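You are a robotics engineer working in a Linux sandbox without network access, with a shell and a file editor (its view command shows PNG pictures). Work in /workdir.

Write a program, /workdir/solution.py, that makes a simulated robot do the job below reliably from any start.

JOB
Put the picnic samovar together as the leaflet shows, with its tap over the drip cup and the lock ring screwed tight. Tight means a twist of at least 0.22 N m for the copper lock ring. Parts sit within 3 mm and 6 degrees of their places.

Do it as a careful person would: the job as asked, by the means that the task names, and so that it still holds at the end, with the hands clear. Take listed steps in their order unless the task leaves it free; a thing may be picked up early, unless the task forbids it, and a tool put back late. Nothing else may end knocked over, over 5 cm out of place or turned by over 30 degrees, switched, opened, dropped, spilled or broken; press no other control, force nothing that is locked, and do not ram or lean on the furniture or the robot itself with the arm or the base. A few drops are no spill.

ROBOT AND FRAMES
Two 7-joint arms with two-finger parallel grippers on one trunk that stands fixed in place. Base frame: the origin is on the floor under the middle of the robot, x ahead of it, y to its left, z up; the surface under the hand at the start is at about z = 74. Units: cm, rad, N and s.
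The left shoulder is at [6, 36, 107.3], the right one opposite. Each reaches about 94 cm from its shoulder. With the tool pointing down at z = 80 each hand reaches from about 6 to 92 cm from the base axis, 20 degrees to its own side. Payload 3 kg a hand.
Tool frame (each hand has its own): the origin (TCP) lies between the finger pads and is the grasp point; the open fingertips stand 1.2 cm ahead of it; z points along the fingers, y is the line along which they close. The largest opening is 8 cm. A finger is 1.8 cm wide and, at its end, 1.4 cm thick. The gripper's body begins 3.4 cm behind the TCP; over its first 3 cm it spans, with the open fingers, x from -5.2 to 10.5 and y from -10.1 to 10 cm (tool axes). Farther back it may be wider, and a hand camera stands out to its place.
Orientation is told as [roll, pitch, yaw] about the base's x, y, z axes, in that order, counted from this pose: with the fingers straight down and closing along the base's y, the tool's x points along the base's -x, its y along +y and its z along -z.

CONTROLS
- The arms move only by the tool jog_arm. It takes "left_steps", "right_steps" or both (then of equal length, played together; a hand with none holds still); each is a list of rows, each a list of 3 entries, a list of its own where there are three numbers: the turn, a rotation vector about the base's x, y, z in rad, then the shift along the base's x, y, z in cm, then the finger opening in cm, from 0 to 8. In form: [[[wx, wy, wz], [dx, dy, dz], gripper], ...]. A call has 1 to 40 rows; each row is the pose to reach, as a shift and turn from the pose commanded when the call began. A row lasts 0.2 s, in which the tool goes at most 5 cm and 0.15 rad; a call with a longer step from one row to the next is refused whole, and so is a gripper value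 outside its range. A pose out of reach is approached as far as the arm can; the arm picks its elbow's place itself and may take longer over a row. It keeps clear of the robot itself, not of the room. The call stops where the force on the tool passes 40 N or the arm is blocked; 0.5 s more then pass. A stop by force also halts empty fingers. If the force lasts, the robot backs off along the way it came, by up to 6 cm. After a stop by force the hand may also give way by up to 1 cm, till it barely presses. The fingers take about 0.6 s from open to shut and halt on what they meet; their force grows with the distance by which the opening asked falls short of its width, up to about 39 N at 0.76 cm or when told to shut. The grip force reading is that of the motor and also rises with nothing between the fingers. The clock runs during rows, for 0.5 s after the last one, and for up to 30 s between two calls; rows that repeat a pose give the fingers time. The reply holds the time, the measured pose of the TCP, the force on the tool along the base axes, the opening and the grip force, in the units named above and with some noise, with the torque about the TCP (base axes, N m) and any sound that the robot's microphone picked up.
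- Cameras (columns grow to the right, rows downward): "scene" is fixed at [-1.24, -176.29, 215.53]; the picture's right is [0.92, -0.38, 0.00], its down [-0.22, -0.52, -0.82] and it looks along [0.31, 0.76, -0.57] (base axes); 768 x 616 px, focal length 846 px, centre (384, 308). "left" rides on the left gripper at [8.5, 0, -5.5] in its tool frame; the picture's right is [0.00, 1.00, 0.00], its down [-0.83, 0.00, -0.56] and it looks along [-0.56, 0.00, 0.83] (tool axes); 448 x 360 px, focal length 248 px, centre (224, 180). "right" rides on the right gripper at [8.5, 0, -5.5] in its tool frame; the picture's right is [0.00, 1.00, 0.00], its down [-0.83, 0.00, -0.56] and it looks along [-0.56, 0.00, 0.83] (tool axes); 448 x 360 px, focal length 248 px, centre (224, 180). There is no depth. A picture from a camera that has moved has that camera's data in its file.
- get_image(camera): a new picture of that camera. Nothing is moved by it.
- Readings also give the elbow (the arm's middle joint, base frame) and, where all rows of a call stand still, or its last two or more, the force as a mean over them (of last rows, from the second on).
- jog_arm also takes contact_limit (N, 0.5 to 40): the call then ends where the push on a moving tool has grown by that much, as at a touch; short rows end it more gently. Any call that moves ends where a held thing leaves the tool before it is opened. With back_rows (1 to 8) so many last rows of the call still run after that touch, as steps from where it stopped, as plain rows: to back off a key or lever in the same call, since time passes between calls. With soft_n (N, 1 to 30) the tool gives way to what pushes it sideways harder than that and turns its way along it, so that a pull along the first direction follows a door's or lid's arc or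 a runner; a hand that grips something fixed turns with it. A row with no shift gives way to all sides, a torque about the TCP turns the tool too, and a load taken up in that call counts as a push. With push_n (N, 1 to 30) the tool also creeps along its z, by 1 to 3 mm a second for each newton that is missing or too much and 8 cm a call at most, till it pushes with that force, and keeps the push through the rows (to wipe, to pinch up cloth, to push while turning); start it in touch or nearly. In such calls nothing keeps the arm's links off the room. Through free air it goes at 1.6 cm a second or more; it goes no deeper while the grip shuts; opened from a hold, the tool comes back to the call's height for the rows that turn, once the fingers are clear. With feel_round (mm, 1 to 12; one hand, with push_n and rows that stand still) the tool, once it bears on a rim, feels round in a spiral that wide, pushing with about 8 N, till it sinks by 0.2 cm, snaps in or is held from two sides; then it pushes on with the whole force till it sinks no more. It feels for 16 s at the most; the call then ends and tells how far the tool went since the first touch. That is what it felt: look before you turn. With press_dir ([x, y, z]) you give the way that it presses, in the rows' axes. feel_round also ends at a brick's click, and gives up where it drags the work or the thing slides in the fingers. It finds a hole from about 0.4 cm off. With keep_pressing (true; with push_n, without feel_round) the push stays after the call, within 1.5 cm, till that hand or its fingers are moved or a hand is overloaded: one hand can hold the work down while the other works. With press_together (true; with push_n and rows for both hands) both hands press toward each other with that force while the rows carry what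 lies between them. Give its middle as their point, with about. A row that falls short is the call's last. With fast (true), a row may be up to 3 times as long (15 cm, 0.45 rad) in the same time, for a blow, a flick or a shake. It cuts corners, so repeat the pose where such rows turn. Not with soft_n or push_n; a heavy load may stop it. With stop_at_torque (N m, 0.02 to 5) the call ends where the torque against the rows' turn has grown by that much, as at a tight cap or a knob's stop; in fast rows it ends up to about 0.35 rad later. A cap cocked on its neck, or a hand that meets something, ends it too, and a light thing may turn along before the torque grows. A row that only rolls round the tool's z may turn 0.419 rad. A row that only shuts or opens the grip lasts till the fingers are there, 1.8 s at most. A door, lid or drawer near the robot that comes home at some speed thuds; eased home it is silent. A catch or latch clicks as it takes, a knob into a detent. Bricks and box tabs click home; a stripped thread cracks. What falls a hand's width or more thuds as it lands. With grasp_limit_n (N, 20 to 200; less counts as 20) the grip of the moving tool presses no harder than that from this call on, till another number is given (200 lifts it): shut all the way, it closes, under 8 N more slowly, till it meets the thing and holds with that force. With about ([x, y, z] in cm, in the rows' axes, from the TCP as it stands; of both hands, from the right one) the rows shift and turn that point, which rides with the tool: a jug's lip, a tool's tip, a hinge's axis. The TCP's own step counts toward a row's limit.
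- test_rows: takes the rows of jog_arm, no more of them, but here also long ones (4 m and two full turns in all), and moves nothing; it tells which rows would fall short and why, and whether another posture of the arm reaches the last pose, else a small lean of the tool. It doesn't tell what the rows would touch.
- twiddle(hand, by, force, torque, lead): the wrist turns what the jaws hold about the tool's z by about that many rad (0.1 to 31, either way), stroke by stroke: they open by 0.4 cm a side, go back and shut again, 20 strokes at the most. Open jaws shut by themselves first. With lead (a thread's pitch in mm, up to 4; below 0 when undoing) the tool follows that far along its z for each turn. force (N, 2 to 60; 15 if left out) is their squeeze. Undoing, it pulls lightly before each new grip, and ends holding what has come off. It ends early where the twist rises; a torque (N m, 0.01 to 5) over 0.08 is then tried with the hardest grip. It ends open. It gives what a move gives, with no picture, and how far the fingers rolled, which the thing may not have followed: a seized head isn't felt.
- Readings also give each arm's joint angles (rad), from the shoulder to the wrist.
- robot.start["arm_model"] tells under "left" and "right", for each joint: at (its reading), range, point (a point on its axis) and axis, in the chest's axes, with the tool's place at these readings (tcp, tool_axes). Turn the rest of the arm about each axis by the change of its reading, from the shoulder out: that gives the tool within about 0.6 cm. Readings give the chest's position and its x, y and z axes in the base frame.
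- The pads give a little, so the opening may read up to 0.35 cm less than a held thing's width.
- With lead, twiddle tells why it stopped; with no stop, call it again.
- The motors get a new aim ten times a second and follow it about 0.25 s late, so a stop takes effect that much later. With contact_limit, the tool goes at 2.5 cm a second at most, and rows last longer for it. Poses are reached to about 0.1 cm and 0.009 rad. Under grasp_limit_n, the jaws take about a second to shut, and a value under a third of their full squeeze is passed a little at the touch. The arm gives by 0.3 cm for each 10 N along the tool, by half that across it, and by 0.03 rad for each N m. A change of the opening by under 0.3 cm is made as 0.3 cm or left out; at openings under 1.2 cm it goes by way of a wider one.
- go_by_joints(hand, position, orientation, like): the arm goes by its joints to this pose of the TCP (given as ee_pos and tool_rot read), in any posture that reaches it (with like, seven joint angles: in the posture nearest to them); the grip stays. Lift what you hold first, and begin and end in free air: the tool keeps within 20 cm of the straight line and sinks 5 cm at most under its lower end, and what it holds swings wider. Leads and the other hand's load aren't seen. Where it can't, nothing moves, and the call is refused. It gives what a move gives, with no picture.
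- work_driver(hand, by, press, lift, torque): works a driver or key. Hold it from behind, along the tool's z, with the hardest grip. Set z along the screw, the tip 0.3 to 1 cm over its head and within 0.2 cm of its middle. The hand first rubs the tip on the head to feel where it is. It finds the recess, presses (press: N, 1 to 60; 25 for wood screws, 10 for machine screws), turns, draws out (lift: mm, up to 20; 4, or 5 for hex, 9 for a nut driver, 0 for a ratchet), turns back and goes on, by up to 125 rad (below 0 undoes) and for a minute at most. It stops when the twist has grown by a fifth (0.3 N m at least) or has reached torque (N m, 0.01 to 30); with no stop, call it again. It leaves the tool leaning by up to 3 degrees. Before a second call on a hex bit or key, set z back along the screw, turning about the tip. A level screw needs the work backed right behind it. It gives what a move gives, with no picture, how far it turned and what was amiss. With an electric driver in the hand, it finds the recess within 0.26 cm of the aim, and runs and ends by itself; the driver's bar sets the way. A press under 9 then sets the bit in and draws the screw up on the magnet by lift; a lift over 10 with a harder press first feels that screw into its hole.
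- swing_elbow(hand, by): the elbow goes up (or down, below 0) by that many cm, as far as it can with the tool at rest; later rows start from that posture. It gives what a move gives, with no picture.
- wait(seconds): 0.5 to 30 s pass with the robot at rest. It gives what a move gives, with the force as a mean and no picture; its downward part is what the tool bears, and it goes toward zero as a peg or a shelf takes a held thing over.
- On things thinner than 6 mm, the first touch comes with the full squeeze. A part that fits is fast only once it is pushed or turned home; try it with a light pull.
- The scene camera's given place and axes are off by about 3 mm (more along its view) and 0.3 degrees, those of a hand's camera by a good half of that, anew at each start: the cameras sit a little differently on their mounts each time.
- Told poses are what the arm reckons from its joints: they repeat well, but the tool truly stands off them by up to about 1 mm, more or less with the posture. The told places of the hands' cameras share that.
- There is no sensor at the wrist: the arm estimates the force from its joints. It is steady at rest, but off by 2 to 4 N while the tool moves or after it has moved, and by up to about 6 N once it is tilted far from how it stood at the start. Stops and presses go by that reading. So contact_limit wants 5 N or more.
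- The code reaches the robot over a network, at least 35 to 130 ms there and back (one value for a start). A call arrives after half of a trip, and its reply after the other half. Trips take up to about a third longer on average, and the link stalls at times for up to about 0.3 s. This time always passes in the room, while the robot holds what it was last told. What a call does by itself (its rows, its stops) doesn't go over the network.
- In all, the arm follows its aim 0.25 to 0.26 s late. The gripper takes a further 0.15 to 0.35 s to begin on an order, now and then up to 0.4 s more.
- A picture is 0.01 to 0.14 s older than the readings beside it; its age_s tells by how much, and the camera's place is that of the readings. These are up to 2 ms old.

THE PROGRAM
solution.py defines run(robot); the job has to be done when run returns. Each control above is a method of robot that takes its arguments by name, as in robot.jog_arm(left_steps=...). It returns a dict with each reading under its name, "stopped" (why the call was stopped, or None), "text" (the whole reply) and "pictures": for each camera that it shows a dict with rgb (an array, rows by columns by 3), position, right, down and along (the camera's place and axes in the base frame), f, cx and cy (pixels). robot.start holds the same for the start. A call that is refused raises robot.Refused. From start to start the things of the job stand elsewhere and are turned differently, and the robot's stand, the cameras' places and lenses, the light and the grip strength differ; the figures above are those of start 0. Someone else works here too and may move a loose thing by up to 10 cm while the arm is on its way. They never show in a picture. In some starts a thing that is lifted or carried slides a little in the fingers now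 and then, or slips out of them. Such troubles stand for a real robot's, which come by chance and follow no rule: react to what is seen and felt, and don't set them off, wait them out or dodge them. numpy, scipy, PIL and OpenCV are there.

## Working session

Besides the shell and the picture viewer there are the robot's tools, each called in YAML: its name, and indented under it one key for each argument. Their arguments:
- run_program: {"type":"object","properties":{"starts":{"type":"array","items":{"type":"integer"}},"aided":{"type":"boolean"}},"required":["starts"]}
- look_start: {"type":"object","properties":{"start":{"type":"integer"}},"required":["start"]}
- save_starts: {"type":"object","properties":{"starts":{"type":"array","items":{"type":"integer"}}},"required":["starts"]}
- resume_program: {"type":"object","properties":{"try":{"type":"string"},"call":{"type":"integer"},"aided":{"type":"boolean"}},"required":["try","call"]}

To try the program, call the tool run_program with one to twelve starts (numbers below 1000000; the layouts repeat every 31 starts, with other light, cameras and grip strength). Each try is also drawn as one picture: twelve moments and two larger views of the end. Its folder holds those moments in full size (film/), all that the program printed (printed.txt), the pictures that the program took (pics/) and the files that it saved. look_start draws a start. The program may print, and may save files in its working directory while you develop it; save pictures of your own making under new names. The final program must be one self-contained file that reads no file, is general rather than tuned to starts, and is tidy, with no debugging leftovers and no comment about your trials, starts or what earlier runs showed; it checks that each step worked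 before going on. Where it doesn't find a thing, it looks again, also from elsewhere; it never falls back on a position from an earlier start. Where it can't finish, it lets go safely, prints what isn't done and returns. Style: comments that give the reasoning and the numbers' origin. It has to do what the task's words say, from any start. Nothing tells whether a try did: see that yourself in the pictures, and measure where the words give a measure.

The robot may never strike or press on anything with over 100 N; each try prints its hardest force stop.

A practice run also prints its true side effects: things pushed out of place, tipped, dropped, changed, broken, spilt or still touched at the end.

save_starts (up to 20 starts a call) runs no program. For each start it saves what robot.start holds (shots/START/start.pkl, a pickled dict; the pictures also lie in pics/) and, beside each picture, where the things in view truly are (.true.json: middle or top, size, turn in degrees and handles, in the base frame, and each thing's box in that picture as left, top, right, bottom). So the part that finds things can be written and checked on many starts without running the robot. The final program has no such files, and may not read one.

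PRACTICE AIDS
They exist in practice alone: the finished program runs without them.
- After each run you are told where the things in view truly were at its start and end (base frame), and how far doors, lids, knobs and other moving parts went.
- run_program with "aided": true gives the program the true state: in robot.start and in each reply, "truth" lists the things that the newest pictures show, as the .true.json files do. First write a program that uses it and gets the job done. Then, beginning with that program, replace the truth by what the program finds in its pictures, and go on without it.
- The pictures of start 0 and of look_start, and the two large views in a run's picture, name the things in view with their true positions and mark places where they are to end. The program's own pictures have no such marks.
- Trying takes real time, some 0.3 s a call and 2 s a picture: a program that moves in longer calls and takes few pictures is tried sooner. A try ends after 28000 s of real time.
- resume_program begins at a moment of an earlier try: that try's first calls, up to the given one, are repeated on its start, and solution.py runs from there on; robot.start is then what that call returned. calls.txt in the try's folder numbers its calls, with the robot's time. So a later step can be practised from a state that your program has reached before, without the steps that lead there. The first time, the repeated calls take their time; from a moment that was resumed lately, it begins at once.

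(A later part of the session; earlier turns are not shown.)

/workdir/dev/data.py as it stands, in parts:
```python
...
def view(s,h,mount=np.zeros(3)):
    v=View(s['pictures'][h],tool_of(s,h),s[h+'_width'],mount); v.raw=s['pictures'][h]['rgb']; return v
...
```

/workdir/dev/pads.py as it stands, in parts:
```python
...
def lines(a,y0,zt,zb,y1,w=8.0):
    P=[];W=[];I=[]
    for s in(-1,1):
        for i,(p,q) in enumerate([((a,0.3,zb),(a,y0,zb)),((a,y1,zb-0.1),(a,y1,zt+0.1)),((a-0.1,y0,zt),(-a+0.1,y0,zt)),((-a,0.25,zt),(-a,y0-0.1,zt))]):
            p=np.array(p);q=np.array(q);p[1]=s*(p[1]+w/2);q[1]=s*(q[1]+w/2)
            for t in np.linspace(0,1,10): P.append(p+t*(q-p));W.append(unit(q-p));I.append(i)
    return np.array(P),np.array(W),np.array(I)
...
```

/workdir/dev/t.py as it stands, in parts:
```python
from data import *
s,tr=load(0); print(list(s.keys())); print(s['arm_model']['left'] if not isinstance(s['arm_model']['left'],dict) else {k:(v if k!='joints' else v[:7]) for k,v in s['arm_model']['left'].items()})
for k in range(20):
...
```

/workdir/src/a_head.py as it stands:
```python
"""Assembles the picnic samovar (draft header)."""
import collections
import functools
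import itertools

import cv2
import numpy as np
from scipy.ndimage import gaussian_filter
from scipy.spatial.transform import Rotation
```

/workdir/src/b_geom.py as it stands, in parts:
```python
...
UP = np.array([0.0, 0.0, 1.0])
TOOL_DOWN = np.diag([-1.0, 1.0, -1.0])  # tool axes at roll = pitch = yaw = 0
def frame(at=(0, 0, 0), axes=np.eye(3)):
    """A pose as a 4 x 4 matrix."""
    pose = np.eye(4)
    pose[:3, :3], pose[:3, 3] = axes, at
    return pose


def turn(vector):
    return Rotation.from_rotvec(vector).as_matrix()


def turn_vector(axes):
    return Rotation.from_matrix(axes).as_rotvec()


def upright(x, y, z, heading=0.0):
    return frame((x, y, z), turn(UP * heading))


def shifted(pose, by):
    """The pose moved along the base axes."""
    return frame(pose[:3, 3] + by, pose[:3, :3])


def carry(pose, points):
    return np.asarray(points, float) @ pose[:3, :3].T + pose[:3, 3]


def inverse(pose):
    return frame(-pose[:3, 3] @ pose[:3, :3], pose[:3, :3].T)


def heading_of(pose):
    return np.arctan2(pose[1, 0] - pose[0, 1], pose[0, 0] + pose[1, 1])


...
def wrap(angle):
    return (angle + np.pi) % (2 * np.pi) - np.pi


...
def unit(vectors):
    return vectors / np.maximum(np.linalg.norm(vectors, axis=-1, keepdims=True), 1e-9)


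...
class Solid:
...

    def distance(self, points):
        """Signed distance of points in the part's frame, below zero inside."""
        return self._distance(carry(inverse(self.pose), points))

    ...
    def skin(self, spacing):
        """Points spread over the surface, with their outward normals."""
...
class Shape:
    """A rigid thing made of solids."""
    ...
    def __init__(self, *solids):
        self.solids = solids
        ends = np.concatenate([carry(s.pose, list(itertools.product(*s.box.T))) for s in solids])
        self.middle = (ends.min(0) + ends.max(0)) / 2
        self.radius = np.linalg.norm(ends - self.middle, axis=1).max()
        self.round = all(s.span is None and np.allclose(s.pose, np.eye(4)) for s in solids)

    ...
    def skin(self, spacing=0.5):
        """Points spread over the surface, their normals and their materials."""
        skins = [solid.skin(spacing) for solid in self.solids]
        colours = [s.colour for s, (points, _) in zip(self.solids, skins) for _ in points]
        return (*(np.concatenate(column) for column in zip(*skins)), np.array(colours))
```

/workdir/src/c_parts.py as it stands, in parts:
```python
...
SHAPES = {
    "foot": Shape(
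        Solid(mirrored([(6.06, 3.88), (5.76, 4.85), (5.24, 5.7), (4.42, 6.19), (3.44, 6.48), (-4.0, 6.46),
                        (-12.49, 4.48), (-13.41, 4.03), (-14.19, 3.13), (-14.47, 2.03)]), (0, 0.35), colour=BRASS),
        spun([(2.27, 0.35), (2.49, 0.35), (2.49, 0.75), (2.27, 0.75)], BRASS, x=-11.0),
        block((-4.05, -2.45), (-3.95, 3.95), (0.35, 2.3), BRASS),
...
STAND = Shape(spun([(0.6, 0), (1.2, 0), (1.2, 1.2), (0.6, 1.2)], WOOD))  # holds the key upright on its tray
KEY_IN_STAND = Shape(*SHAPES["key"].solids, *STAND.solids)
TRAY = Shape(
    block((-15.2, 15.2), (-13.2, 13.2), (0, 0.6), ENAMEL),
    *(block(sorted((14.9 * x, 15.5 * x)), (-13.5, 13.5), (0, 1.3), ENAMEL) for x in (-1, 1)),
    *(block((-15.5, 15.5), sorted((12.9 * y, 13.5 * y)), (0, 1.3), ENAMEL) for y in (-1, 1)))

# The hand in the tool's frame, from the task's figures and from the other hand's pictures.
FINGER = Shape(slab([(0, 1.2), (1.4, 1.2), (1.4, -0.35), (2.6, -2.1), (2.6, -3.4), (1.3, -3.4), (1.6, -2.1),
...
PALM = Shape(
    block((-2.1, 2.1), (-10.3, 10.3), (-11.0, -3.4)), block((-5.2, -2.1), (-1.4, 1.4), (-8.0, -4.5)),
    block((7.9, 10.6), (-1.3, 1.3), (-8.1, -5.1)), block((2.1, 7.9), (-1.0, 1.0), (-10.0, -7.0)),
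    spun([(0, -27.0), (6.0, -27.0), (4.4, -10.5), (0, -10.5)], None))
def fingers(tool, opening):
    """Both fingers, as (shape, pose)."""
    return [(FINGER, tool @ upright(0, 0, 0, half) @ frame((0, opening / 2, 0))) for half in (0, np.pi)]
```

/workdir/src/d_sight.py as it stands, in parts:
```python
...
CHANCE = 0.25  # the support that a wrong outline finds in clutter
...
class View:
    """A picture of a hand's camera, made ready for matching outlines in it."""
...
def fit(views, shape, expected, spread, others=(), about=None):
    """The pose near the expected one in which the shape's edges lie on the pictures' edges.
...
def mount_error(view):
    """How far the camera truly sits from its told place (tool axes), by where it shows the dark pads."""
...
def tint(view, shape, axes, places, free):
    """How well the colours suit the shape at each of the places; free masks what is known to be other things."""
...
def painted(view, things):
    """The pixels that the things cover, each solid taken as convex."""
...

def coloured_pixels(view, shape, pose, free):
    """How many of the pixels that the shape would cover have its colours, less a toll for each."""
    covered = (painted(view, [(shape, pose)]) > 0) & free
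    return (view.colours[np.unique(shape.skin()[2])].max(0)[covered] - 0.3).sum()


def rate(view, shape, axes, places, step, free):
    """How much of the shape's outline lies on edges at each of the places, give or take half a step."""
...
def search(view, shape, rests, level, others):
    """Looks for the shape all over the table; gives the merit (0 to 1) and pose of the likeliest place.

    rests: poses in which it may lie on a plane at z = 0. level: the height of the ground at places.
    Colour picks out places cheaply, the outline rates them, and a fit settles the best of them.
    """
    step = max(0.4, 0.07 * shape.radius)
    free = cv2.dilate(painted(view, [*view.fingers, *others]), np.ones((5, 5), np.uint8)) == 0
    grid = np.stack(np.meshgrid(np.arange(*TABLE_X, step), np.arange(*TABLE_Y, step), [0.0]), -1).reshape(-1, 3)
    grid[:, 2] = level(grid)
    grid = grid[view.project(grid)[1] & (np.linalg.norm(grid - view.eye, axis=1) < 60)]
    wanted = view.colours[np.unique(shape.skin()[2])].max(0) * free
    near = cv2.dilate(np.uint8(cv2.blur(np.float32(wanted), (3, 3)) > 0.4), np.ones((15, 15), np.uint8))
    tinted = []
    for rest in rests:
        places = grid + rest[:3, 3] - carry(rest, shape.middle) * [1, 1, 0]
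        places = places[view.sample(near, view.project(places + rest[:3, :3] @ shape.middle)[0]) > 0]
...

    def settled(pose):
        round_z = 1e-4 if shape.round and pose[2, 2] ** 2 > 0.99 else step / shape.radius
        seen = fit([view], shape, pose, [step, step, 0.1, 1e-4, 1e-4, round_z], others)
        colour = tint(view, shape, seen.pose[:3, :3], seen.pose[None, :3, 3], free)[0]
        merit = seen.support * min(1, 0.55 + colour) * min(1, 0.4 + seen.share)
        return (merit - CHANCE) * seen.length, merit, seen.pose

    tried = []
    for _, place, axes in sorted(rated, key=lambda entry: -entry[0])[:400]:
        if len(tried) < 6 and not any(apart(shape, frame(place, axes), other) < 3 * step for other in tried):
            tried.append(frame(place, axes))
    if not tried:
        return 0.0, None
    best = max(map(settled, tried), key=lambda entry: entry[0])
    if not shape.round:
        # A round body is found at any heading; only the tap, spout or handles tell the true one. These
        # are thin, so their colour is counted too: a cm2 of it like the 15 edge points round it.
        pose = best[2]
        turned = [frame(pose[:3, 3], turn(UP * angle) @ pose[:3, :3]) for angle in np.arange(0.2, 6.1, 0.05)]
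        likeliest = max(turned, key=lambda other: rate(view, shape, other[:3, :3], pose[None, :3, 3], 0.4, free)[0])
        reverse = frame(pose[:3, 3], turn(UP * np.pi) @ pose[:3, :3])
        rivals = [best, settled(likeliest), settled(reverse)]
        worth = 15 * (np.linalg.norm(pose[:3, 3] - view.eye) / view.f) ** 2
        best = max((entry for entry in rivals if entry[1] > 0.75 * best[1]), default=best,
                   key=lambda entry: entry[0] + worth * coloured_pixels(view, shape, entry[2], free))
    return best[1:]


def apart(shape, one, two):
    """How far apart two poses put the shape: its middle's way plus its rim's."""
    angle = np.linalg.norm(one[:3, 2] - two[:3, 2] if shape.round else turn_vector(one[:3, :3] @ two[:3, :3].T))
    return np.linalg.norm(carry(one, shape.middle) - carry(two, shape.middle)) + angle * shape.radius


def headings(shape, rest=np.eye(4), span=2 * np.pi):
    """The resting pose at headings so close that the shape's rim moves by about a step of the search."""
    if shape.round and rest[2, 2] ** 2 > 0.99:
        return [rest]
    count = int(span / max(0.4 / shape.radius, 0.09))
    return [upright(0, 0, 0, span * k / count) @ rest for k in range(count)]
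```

```bash
cd /workdir && python3 - <<'E'
import pickle
s=pickle.load(open('shots/0/start.pkl','rb')); m=s['arm_model']['right']; print(m['range'][6],m['axis'][6],m['point'][0])
s=open('src/d_sight.py').read()
a=s.index('    def settled(pose):'); b=s.index('def apart(')
s=s[:a]+'''    tried = []
    for _, place, axes in sorted(rated, key=lambda entry: -entry[0])[:400]:
        if len(tried) < 6 and not any(apart(shape, frame(place, axes), other) < 3 * step for other in tried):
            tried.append(frame(place, axes))
    if not tried:
        return 0.0, None

    def merit_of(seen):
        colour = tint(view, shape, seen.pose[:3, :3], seen.pose[None, :3, 3], free)[0]
        return seen.support * min(1, 0.55 + colour) * min(1, 0.4 + seen.share)

    best = max((fit([view], shape, pose, resting(shape, pose, step), others) for pose in tried),
               key=lambda seen: (merit_of(seen) - CHANCE) * seen.length)
    best = righted(view, shape, best, others)
    return merit_of(best), best.pose


def righted(view, shape, seen, others):
    """The sighting, or a better one at another heading.

    A round body fits at any heading; only its tap, spout or handles tell the true one. These are
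    thin, so their colour is counted too: a cm2 of it like the 15 edge points round it.
    """
    if shape.round:
        return seen
    place, free = seen.pose[:3, 3], free_pixels(view, others)
    turned = [turn(UP * angle) @ seen.pose[:3, :3] for angle in np.arange(0.2, 6.1, 0.05)]
    likeliest = max(turned, key=lambda axes: rate(view, shape, axes, place[None], 0.4, free)[0])
    rivals = [fit([view], shape, frame(place, axes), resting(shape, seen.pose, 0.4), others)
              for axes in (likeliest, turn(UP * np.pi) @ seen.pose[:3, :3])]
    worth = 15 * (np.linalg.norm(place - view.eye) / view.f) ** 2
    return max([seen, *(rival for rival in rivals if rival.support > 0.75 * seen.support)],
               key=lambda one: (one.support - CHANCE) * one.length + worth * coloured_pixels(view, shape, one.pose, free))


def resting(shape, pose, slide):
    """The spread of a thing that may have slid that far (cm) on a level ground."""
    return [slide, slide, 0.1, 1e-4, 1e-4, 1e-4 if shape.round and pose[2, 2] ** 2 > 0.99 else slide / shape.radius]


'''+s[b:]
s=s.replace("    step = max(0.4, 0.07 * shape.radius)\n    free = cv2.dilate(painted(view, [*view.fingers, *others]), np.ones((5, 5), np.uint8)) == 0\n","    step, free = max(0.4, 0.07 * shape.radius), free_pixels(view, others)\n")
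s=s.replace('''def coloured_pixels(''','''def free_pixels(view, others):
    """The pixels that neither the fingers nor the other things account for."""
    return cv2.dilate(painted(view, [*view.fingers, *others]), np.ones((5, 5), np.uint8)) == 0


def coloured_pixels(''')
open('src/d_sight.py','w').write(s)

s=open('src/c_parts.py').read()
s=s.replace('''# The hand in the tool's frame''','''# on, seat: the part that it goes on, and where in that part's frame. entry: how far above the seat
# it first meets that part. hold: the grasp point. opening, width: of the fingers, round it and on
# it. closing: the tool's yaws against the part that suit its faces. alike: the turns that leave it
# looking the same.
Part = collections.namedtuple("Part", "on seat entry hold opening width closing alike")
ANY, HALF, ONE = np.arange(24) * np.pi / 12, np.array([0, np.pi]), np.zeros(1)
PARTS = {  # in the leaflet's order
    "foot": Part(None, None, 0.0, (0, 0, 5.8), 8.0, 6.36, ANY, ONE),
    "cup": Part("foot", (-10.98, 0, 0.4), 0.35, (0, 0, 2.3), 7.6, 5.6, ANY, ANY),
    "drawer": Part("foot", (0, -4.05, 0.4), 6.55, (0, -1.75, 1.45), 3.5, 1.2, ONE + np.pi / 2, ONE),
    "grate": Part("foot", (0, 0, 4.6), 1.4, (0, 0, 2.85), 3.0, 1.12, ANY, ANY),
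    "tank": Part("foot", (0, 0, 5.2), 0.8, (0, 0, 14.3), 6.5, 3.8, ANY, ONE),
    "key": Part("tank", (-8.51, 0, 2.6), 2.0, (0, 0, 4.2), 4.5, 2.46, HALF, HALF),
    "lid": Part("tank", (0, 0, 10.7), 5.1, (0, 0, 2.85), 7.5, 4.93, ANY, ANY),
    "ring": Part("tank", (0, 0, 13.9), 1.9, (0, 0, 1.3), 7.5, 5.57, ANY, ANY),
    "crown": Part("tank", (0, 0, 14.5), 1.3, (0, 0, 2.6), 7.6, 5.74, ANY, ANY),
    "pot": Part("crown", (0, 0, 2.2), 0.9, (0, 0, 6.4), 6.4, 4.45, ANY, ONE),
    "cover": Part("pot", (0, 0, 5.2), 0.6, (0, 0, 2.9), 3.5, 1.29, ANY, ANY),
}
RING_TIGHT = 13.3  # the ring's height on the tank once it bears on the lid
RING_PITCH = 2.0   # mm a turn, right-handed
HANDLE, HANDLE_LENGTH = (0, 7.8, 9.62), 5.66  # the middle of the tank's left handle; its length between the pads

# The hand in the tool's frame''')
open('src/c_parts.py','w').write(s)

s=open('src/b_geom.py').read()
s=s.replace('''def shifted(pose, by):''','''def tool_at(at, yaw=0.0, pitch=0.0, roll=0.0):
    """A pose of the tool; a pitch below zero points the fingers ahead, away from the camera."""
    return frame(at, Rotation.from_euler("xyz", [roll, pitch, yaw]).as_matrix() @ TOOL_DOWN)


def shifted(pose, by):''')
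s=s.replace('''    def distance(self, points):
        return np.min([solid.distance(points) for solid in self.solids], 0)
''','''    @staticmethod
    def joined(things):
        """One shape of several (shape, pose)."""
        solids = [(copy.copy(solid), pose) for shape, pose in things for solid in shape.solids]
        for solid, pose in solids:
            solid.pose = pose @ solid.pose
        return Shape(*(solid for solid, _ in solids))

    def distance(self, points):
        return np.min([solid.distance(points) for solid in self.solids], 0)
''')
s=s.replace("        self.radius = np.linalg.norm(ends - self.middle, axis=1).max()\n","        self.radius, self.top = np.linalg.norm(ends - self.middle, axis=1).max(), ends[:, 2].max()\n")
open('src/b_geom.py','w').write(s)
s=open('src/a_head.py').read().replace("import functools","import copy\nimport functools"); open('src/a_head.py','w').write(s)
E
cat > src/e_arm.py <<'E'
# ---------------------------------------------------------------- the arms

class Mishap(Exception):
    """A step went wrong in a way that a fresh look and another try may mend."""


class Arm:
    """One arm: its readings, its reach, and its moves along lines."""
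    # From the arm's model: the wrist lies 20.7 cm behind the TCP and 8.8 cm beside the tool's axis,
    # and at most 71.9 cm from the shoulder. The last joint turns at least 2.08 rad either way.
    WRIST_BACK, WRIST_ASIDE, STRETCH, TWIST = 20.7, 8.8, 71.9, 1.85

    def __init__(self, robot, side):
        self.robot, self.side, self.sign = robot, side, 1 if side == "left" else -1
        chest = frame(robot.start["chest position"], np.transpose(robot.start["chest axes"]))
        self.shoulder = carry(chest, robot.start["arm_model"][side]["point"][0])
        self.held, self.grip = None, None  # the part in the fingers, and its pose in the tool's frame
        self.mounts = []
        self.read(robot.start)
        self.opening = min(self.width, 8.0)

    def read(self, reply):
        roll, pitch, yaw = reply[self.side + "_tool_rot"]
        self.pose = tool_at(reply[self.side + "_ee_pos"], yaw, pitch, roll)
        self.width, self.force = reply[self.side + "_width"], np.array(reply[self.side + "_contact_force"])
        self.twist = self.sign * reply[self.side + "_joint angles"][6]
        return reply

    def look(self):
        """A view through this hand's camera. The first ones with open fingers also tell its true mount."""
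        picture = self.robot.get_image(camera=self.side)["pictures"][self.side]
        if len(self.mounts) < 5 and self.width > 7.5 and not self.held:
            self.mounts.append(mount_error(View(picture, self.pose, self.width)))
        return View(picture, self.pose, self.width, np.median(self.mounts or [np.zeros(3)], 0))

    def bearing(self, pose):
        return np.arctan2(*(pose[:3, 3] - self.shoulder)[1::-1])

    def angles(self, pose, twist=0.0):
        """Yaw, pitch and roll of a pose, the yaw taken nearest to that twist of the last joint."""
        roll, pitch, yaw = Rotation.from_matrix(pose[:3, :3] @ TOOL_DOWN).as_euler("xyz")
        near = self.bearing(pose) + twist
        return np.array([near + wrap(yaw - near), pitch, roll])

    def wrist(self, pose):
        behind = pose[:3, 3] - self.WRIST_BACK * pose[:3, 2]
        home = self.shoulder - behind
        return behind + self.WRIST_ASIDE * unit(home - (home @ pose[:3, 2]) * pose[:3, 2])

    def spare(self, pose):
        """How many cm farther the arm could stretch at this pose."""
        return self.STRETCH - np.linalg.norm(self.wrist(pose) - self.shoulder)

    def within_reach(self, pose):
        """The pose, drawn level toward the shoulder as far as need be."""
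        while (lack := 0.7 - self.spare(pose)) > 0:
            pose = shifted(pose, (lack + 0.05) * unit((self.shoulder - pose[:3, 3]) * [1, 1, 0]))
        return pose

    def forearm(self, pose):
        """Points along the underside of the wrist and forearm, which are about 14 cm thick."""
        wrist = self.wrist(pose)
        along = unit((self.shoulder - wrist) * [1, 1, 0])
        round_it = [7 * (np.sin(a) * np.cross(UP, along) - np.cos(a) * UP) for a in np.linspace(-1.6, 1.6, 11)]
        return np.array([wrist + back * along + out for back in range(-4, 24, 2) for out in round_it])

    def move(self, *poses, opening=None, step=4.0, rest=1, **options):
        """Goes through the poses at step cm a row; tells whether a touch under contact_limit ended it."""
        self.opening = self.opening if opening is None else opening
        poses = [self.pose, *poses]
        legs = [(b[:3, 3] - a[:3, 3], turn_vector(b[:3, :3] @ a[:3, :3].T)) for a, b in zip(poses, poses[1:])]
        # 0.03 rad of turn count as a cm, which keeps the fastest rows within their limit of 0.15 rad.
        ends = np.cumsum([0] + [max(np.linalg.norm(way), np.linalg.norm(swing) / 0.03, 1e-6) for way, swing in legs])
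        path = []
        for done in np.linspace(0, ends[-1], int(ends[-1] / step) + 2)[1:]:
            k = np.searchsorted(ends, done) - 1
            share = (done - ends[k]) / (ends[k + 1] - ends[k])
            path.append(frame(poses[k][:3, 3] + share * legs[k][0], turn(share * legs[k][1]) @ poses[k][:3, :3]))
        path += [poses[-1]] * rest
        for first in range(0, len(path), 40):
            # Rows count from the measured pose, so each call also takes out the last one's error.
            rows = [[turn_vector(pose[:3, :3] @ self.pose[:3, :3].T).tolist(),
                     (pose[:3, 3] - self.pose[:3, 3]).tolist(), float(self.opening)] for pose in path[first:first + 40]]
            stopped = self.read(self.robot.jog_arm(**{self.side + "_steps": rows}, **options))["stopped"]
            if self.held and (self.width < 0.15 or "left the tool" in (stopped or "")):
                raise Mishap(f"the {self.held} slipped out of the fingers")
            if stopped and options:
                return True
            missed = np.linalg.norm(self.pose[:3, 3] - path[first:first + 40][-1][:3, 3])
            if stopped or (missed > 1.0 and "push_n" not in options):
                raise Mishap(f"the {self.side} arm was held up: {stopped or 'out of reach'}")
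        return False

    def feel(self, pose, limit=6.0):
        """Creeps to the pose; tells whether it met something first. 6 N is just above the reading's drift."""
        return self.move(pose, step=0.25 if self.held else 0.5, contact_limit=limit)

    def fingers_to(self, opening):
        self.move(self.pose, opening=opening, rest=2)

    def things(self):
        """The hand and what it holds, as (shape, pose)."""
        load = [(SHAPES[self.held], self.pose @ self.grip)] if self.held else []
        return [(PALM, self.pose), *fingers(self.pose, self.width), *load]


E
cat > src/f_table.py <<'E'
# ---------------------------------------------------------------- the table

TABLE, TRAY_FLOOR = 74.0, 0.6  # the top's height as the task gives it; a tray's floor above that


def skin_of(things, spacing):
    return np.concatenate([carry(pose, shape.skin(spacing)[0]) for shape, pose in things])


def clearance(points, things):
    """The least distance from the points to the things, told up to 3 cm."""
    least = 3.0
    for shape, pose in things:
        near = points[np.linalg.norm(points - carry(pose, shape.middle), axis=1) < shape.radius + least]
        if len(near):
            least = min(least, shape.distance(carry(inverse(pose), near)).min())
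    return least


class Table:
    """What stands on the table, as last seen."""
    MARGIN = 2.5  # cm kept on the way: sight from afar is good to 1 cm, and the arm cuts corners by as much

    def __init__(self):
        self.trays, self.stands = [], []
        self.poses = {}   # of the parts that no hand holds
        self.seated = []  # the parts of the samovar so far

    def things(self, *without):
        return ([(TRAY, pose) for pose in self.trays] + [(STAND, pose) for pose in self.stands]
                + [(SHAPES[name], pose) for name, pose in self.poses.items() if name not in without])

    def level(self, points):
        """The height of the ground at the points."""
        on_tray = np.zeros(len(points), bool)
        for pose in self.trays:
            on_tray |= (np.abs(carry(inverse(pose), points)[:, :2]) < TRAY_HALF).all(1)
        return TABLE + TRAY_FLOOR * on_tray

    def span(self):
        """From where to where along x the top is known to be free: as far as the trays show, and 2 cm more."""
        ends = [carry(pose, (*(TRAY_HALF * corner), 0))[0] for pose in self.trays
                for corner in itertools.product((-1, 1), repeat=2)]
        return min(ends) - 2, max(ends) + 2

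    def relief(self):
        """A function that tells, for points, the height that clears everything near them."""
        origin, cell = np.array([0, -100]), 0.5
        heights = np.full((260, 400), TABLE, np.float32)

        def cells(points):
            return tuple(np.clip((points[:, :2] - origin) / cell, 0, np.array(heights.shape) - 1).astype(int).T)

        for thing in self.things():
            points = skin_of([thing], 0.5)
            np.maximum.at(heights, cells(points), points[:, 2])
        heights = cv2.dilate(heights, cv2.getStructuringElement(cv2.MORPH_ELLIPSE, (int(2 * self.MARGIN / cell) + 1,) * 2))
        return lambda points: heights[cells(points)] + self.MARGIN

    def seat(self, name):
        part = PARTS[name]
        return self.poses[part.on] @ frame(part.seat)

    def samovar(self):
        """The parts put together so far as one shape, in the foot's frame."""
        back = inverse(self.poses["foot"])
        return Shape.joined([(SHAPES[name], back @ self.poses[name]) for name in self.seated])

    def set(self, name, pose):
        """Notes a part's pose; a part of the samovar takes the others along."""
        if name in self.seated:
            change = pose @ inverse(self.poses[name])
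            tied = self.seated[self.seated.index(name):] if name == "tank" else []
            for other in self.seated:
                # The tank turns freely in the foot, and takes along only what sits on it.
                turns = other in tied or name == "foot" or other == name
                moved = change @ self.poses[other]
                self.poses[other] = moved if turns else shifted(self.poses[other], pose[:3, 3] - inverse(change)[:3] @ pose[:, 3])
        self.poses[name] = pose

    def awkwardness(self, arm, tool, opening, things, rise):
        """How ill the pose suits the arm, which has to rise that far from it; infinite where it can't be taken."""
        twist = abs(arm.angles(tool)[0] - arm.bearing(tool))
        spare = min(arm.spare(tool), arm.spare(shifted(tool, UP * rise)))
        if twist > arm.TWIST or spare < 0.4:
            return np.inf
        tips = skin_of(fingers(tool, opening), 0.4)
        body = np.r_[skin_of([(PALM, tool)], 0.8), arm.forearm(tool)]
        # The fingers have to pass close by; the rest of the hand is less well known, and kept farther off.
        gaps = np.array([clearance(tips, things), clearance(body, things), body[:, 2].min() - TABLE])
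        if (gaps < [0.0, 0.35, 1.0]).any():
            return np.inf
        beyond = body[body[:, 2] < TABLE + 25, 0].max(initial=0) - self.span()[1]  # the leaflet stands there
        return (3 * (np.maximum([1.0, 2.0, 2.0] - gaps, 0) ** 2).sum() + 0.3 * max(0, 3 - spare) ** 2
                + 0.4 * twist ** 2 + 0.2 * max(0, beyond) ** 2)

    def site(self, arms):
        """Where the foot is to stand: the nearest place with room for its drawer, in reach of both hands."""
        foot, others = self.poses["foot"], self.things("foot")
        drawer = frame(PARTS["drawer"].seat) @ frame((0, -PARTS["drawer"].entry - 1.0, 0))
        room = skin_of([(SHAPES["foot"], np.eye(4)), (SHAPES["drawer"], drawer)], 0.7)
        front = min(self.span()[0], carry(foot, room)[:, 0].min())
        sites = []
        for dx, dy, swing in itertools.product(range(-14, 9), range(-14, 15), np.arange(-5, 6) * 0.1):
            site = upright(foot[0, 3] + dx, foot[1, 3] + dy, TABLE, heading_of(foot) + swing)
            # The ring is turned with the tool straight down, 25 cm over the table at the most.
            spare = min(arm.spare(tool_at(site[:3, 3] + 25 * UP)) for arm in arms)
            cost = np.hypot(dx, dy) + 8 * abs(swing) + 4 * bool(dx or dy or swing)
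            sites.append((cost + 2 * max(0, 2.5 - spare) ** 2 + 30 * max(0, abs(heading_of(site)) - 0.25), site))
        for _, site in sorted(sites, key=lambda entry: entry[0]):
            points = carry(site, room)
            if points[:, 0].min() >= front - 1e-6 and clearance(points, others) > 1.3:
                return site
        raise Mishap("there is no free place for the foot")


E
python3 - <<'E'
s=open('/workdir/src/c_parts.py').read()
s=s.replace("TRAY = Shape(","TRAY_HALF = np.array([15.5, 13.5])\nTRAY = Shape(")
open('/workdir/src/c_parts.py','w').write(s)
E
```

```text
[-3.64774, 2.07694] [0.004, -0.0041, -1.0] [6.0, -36.0, 0.0]
```

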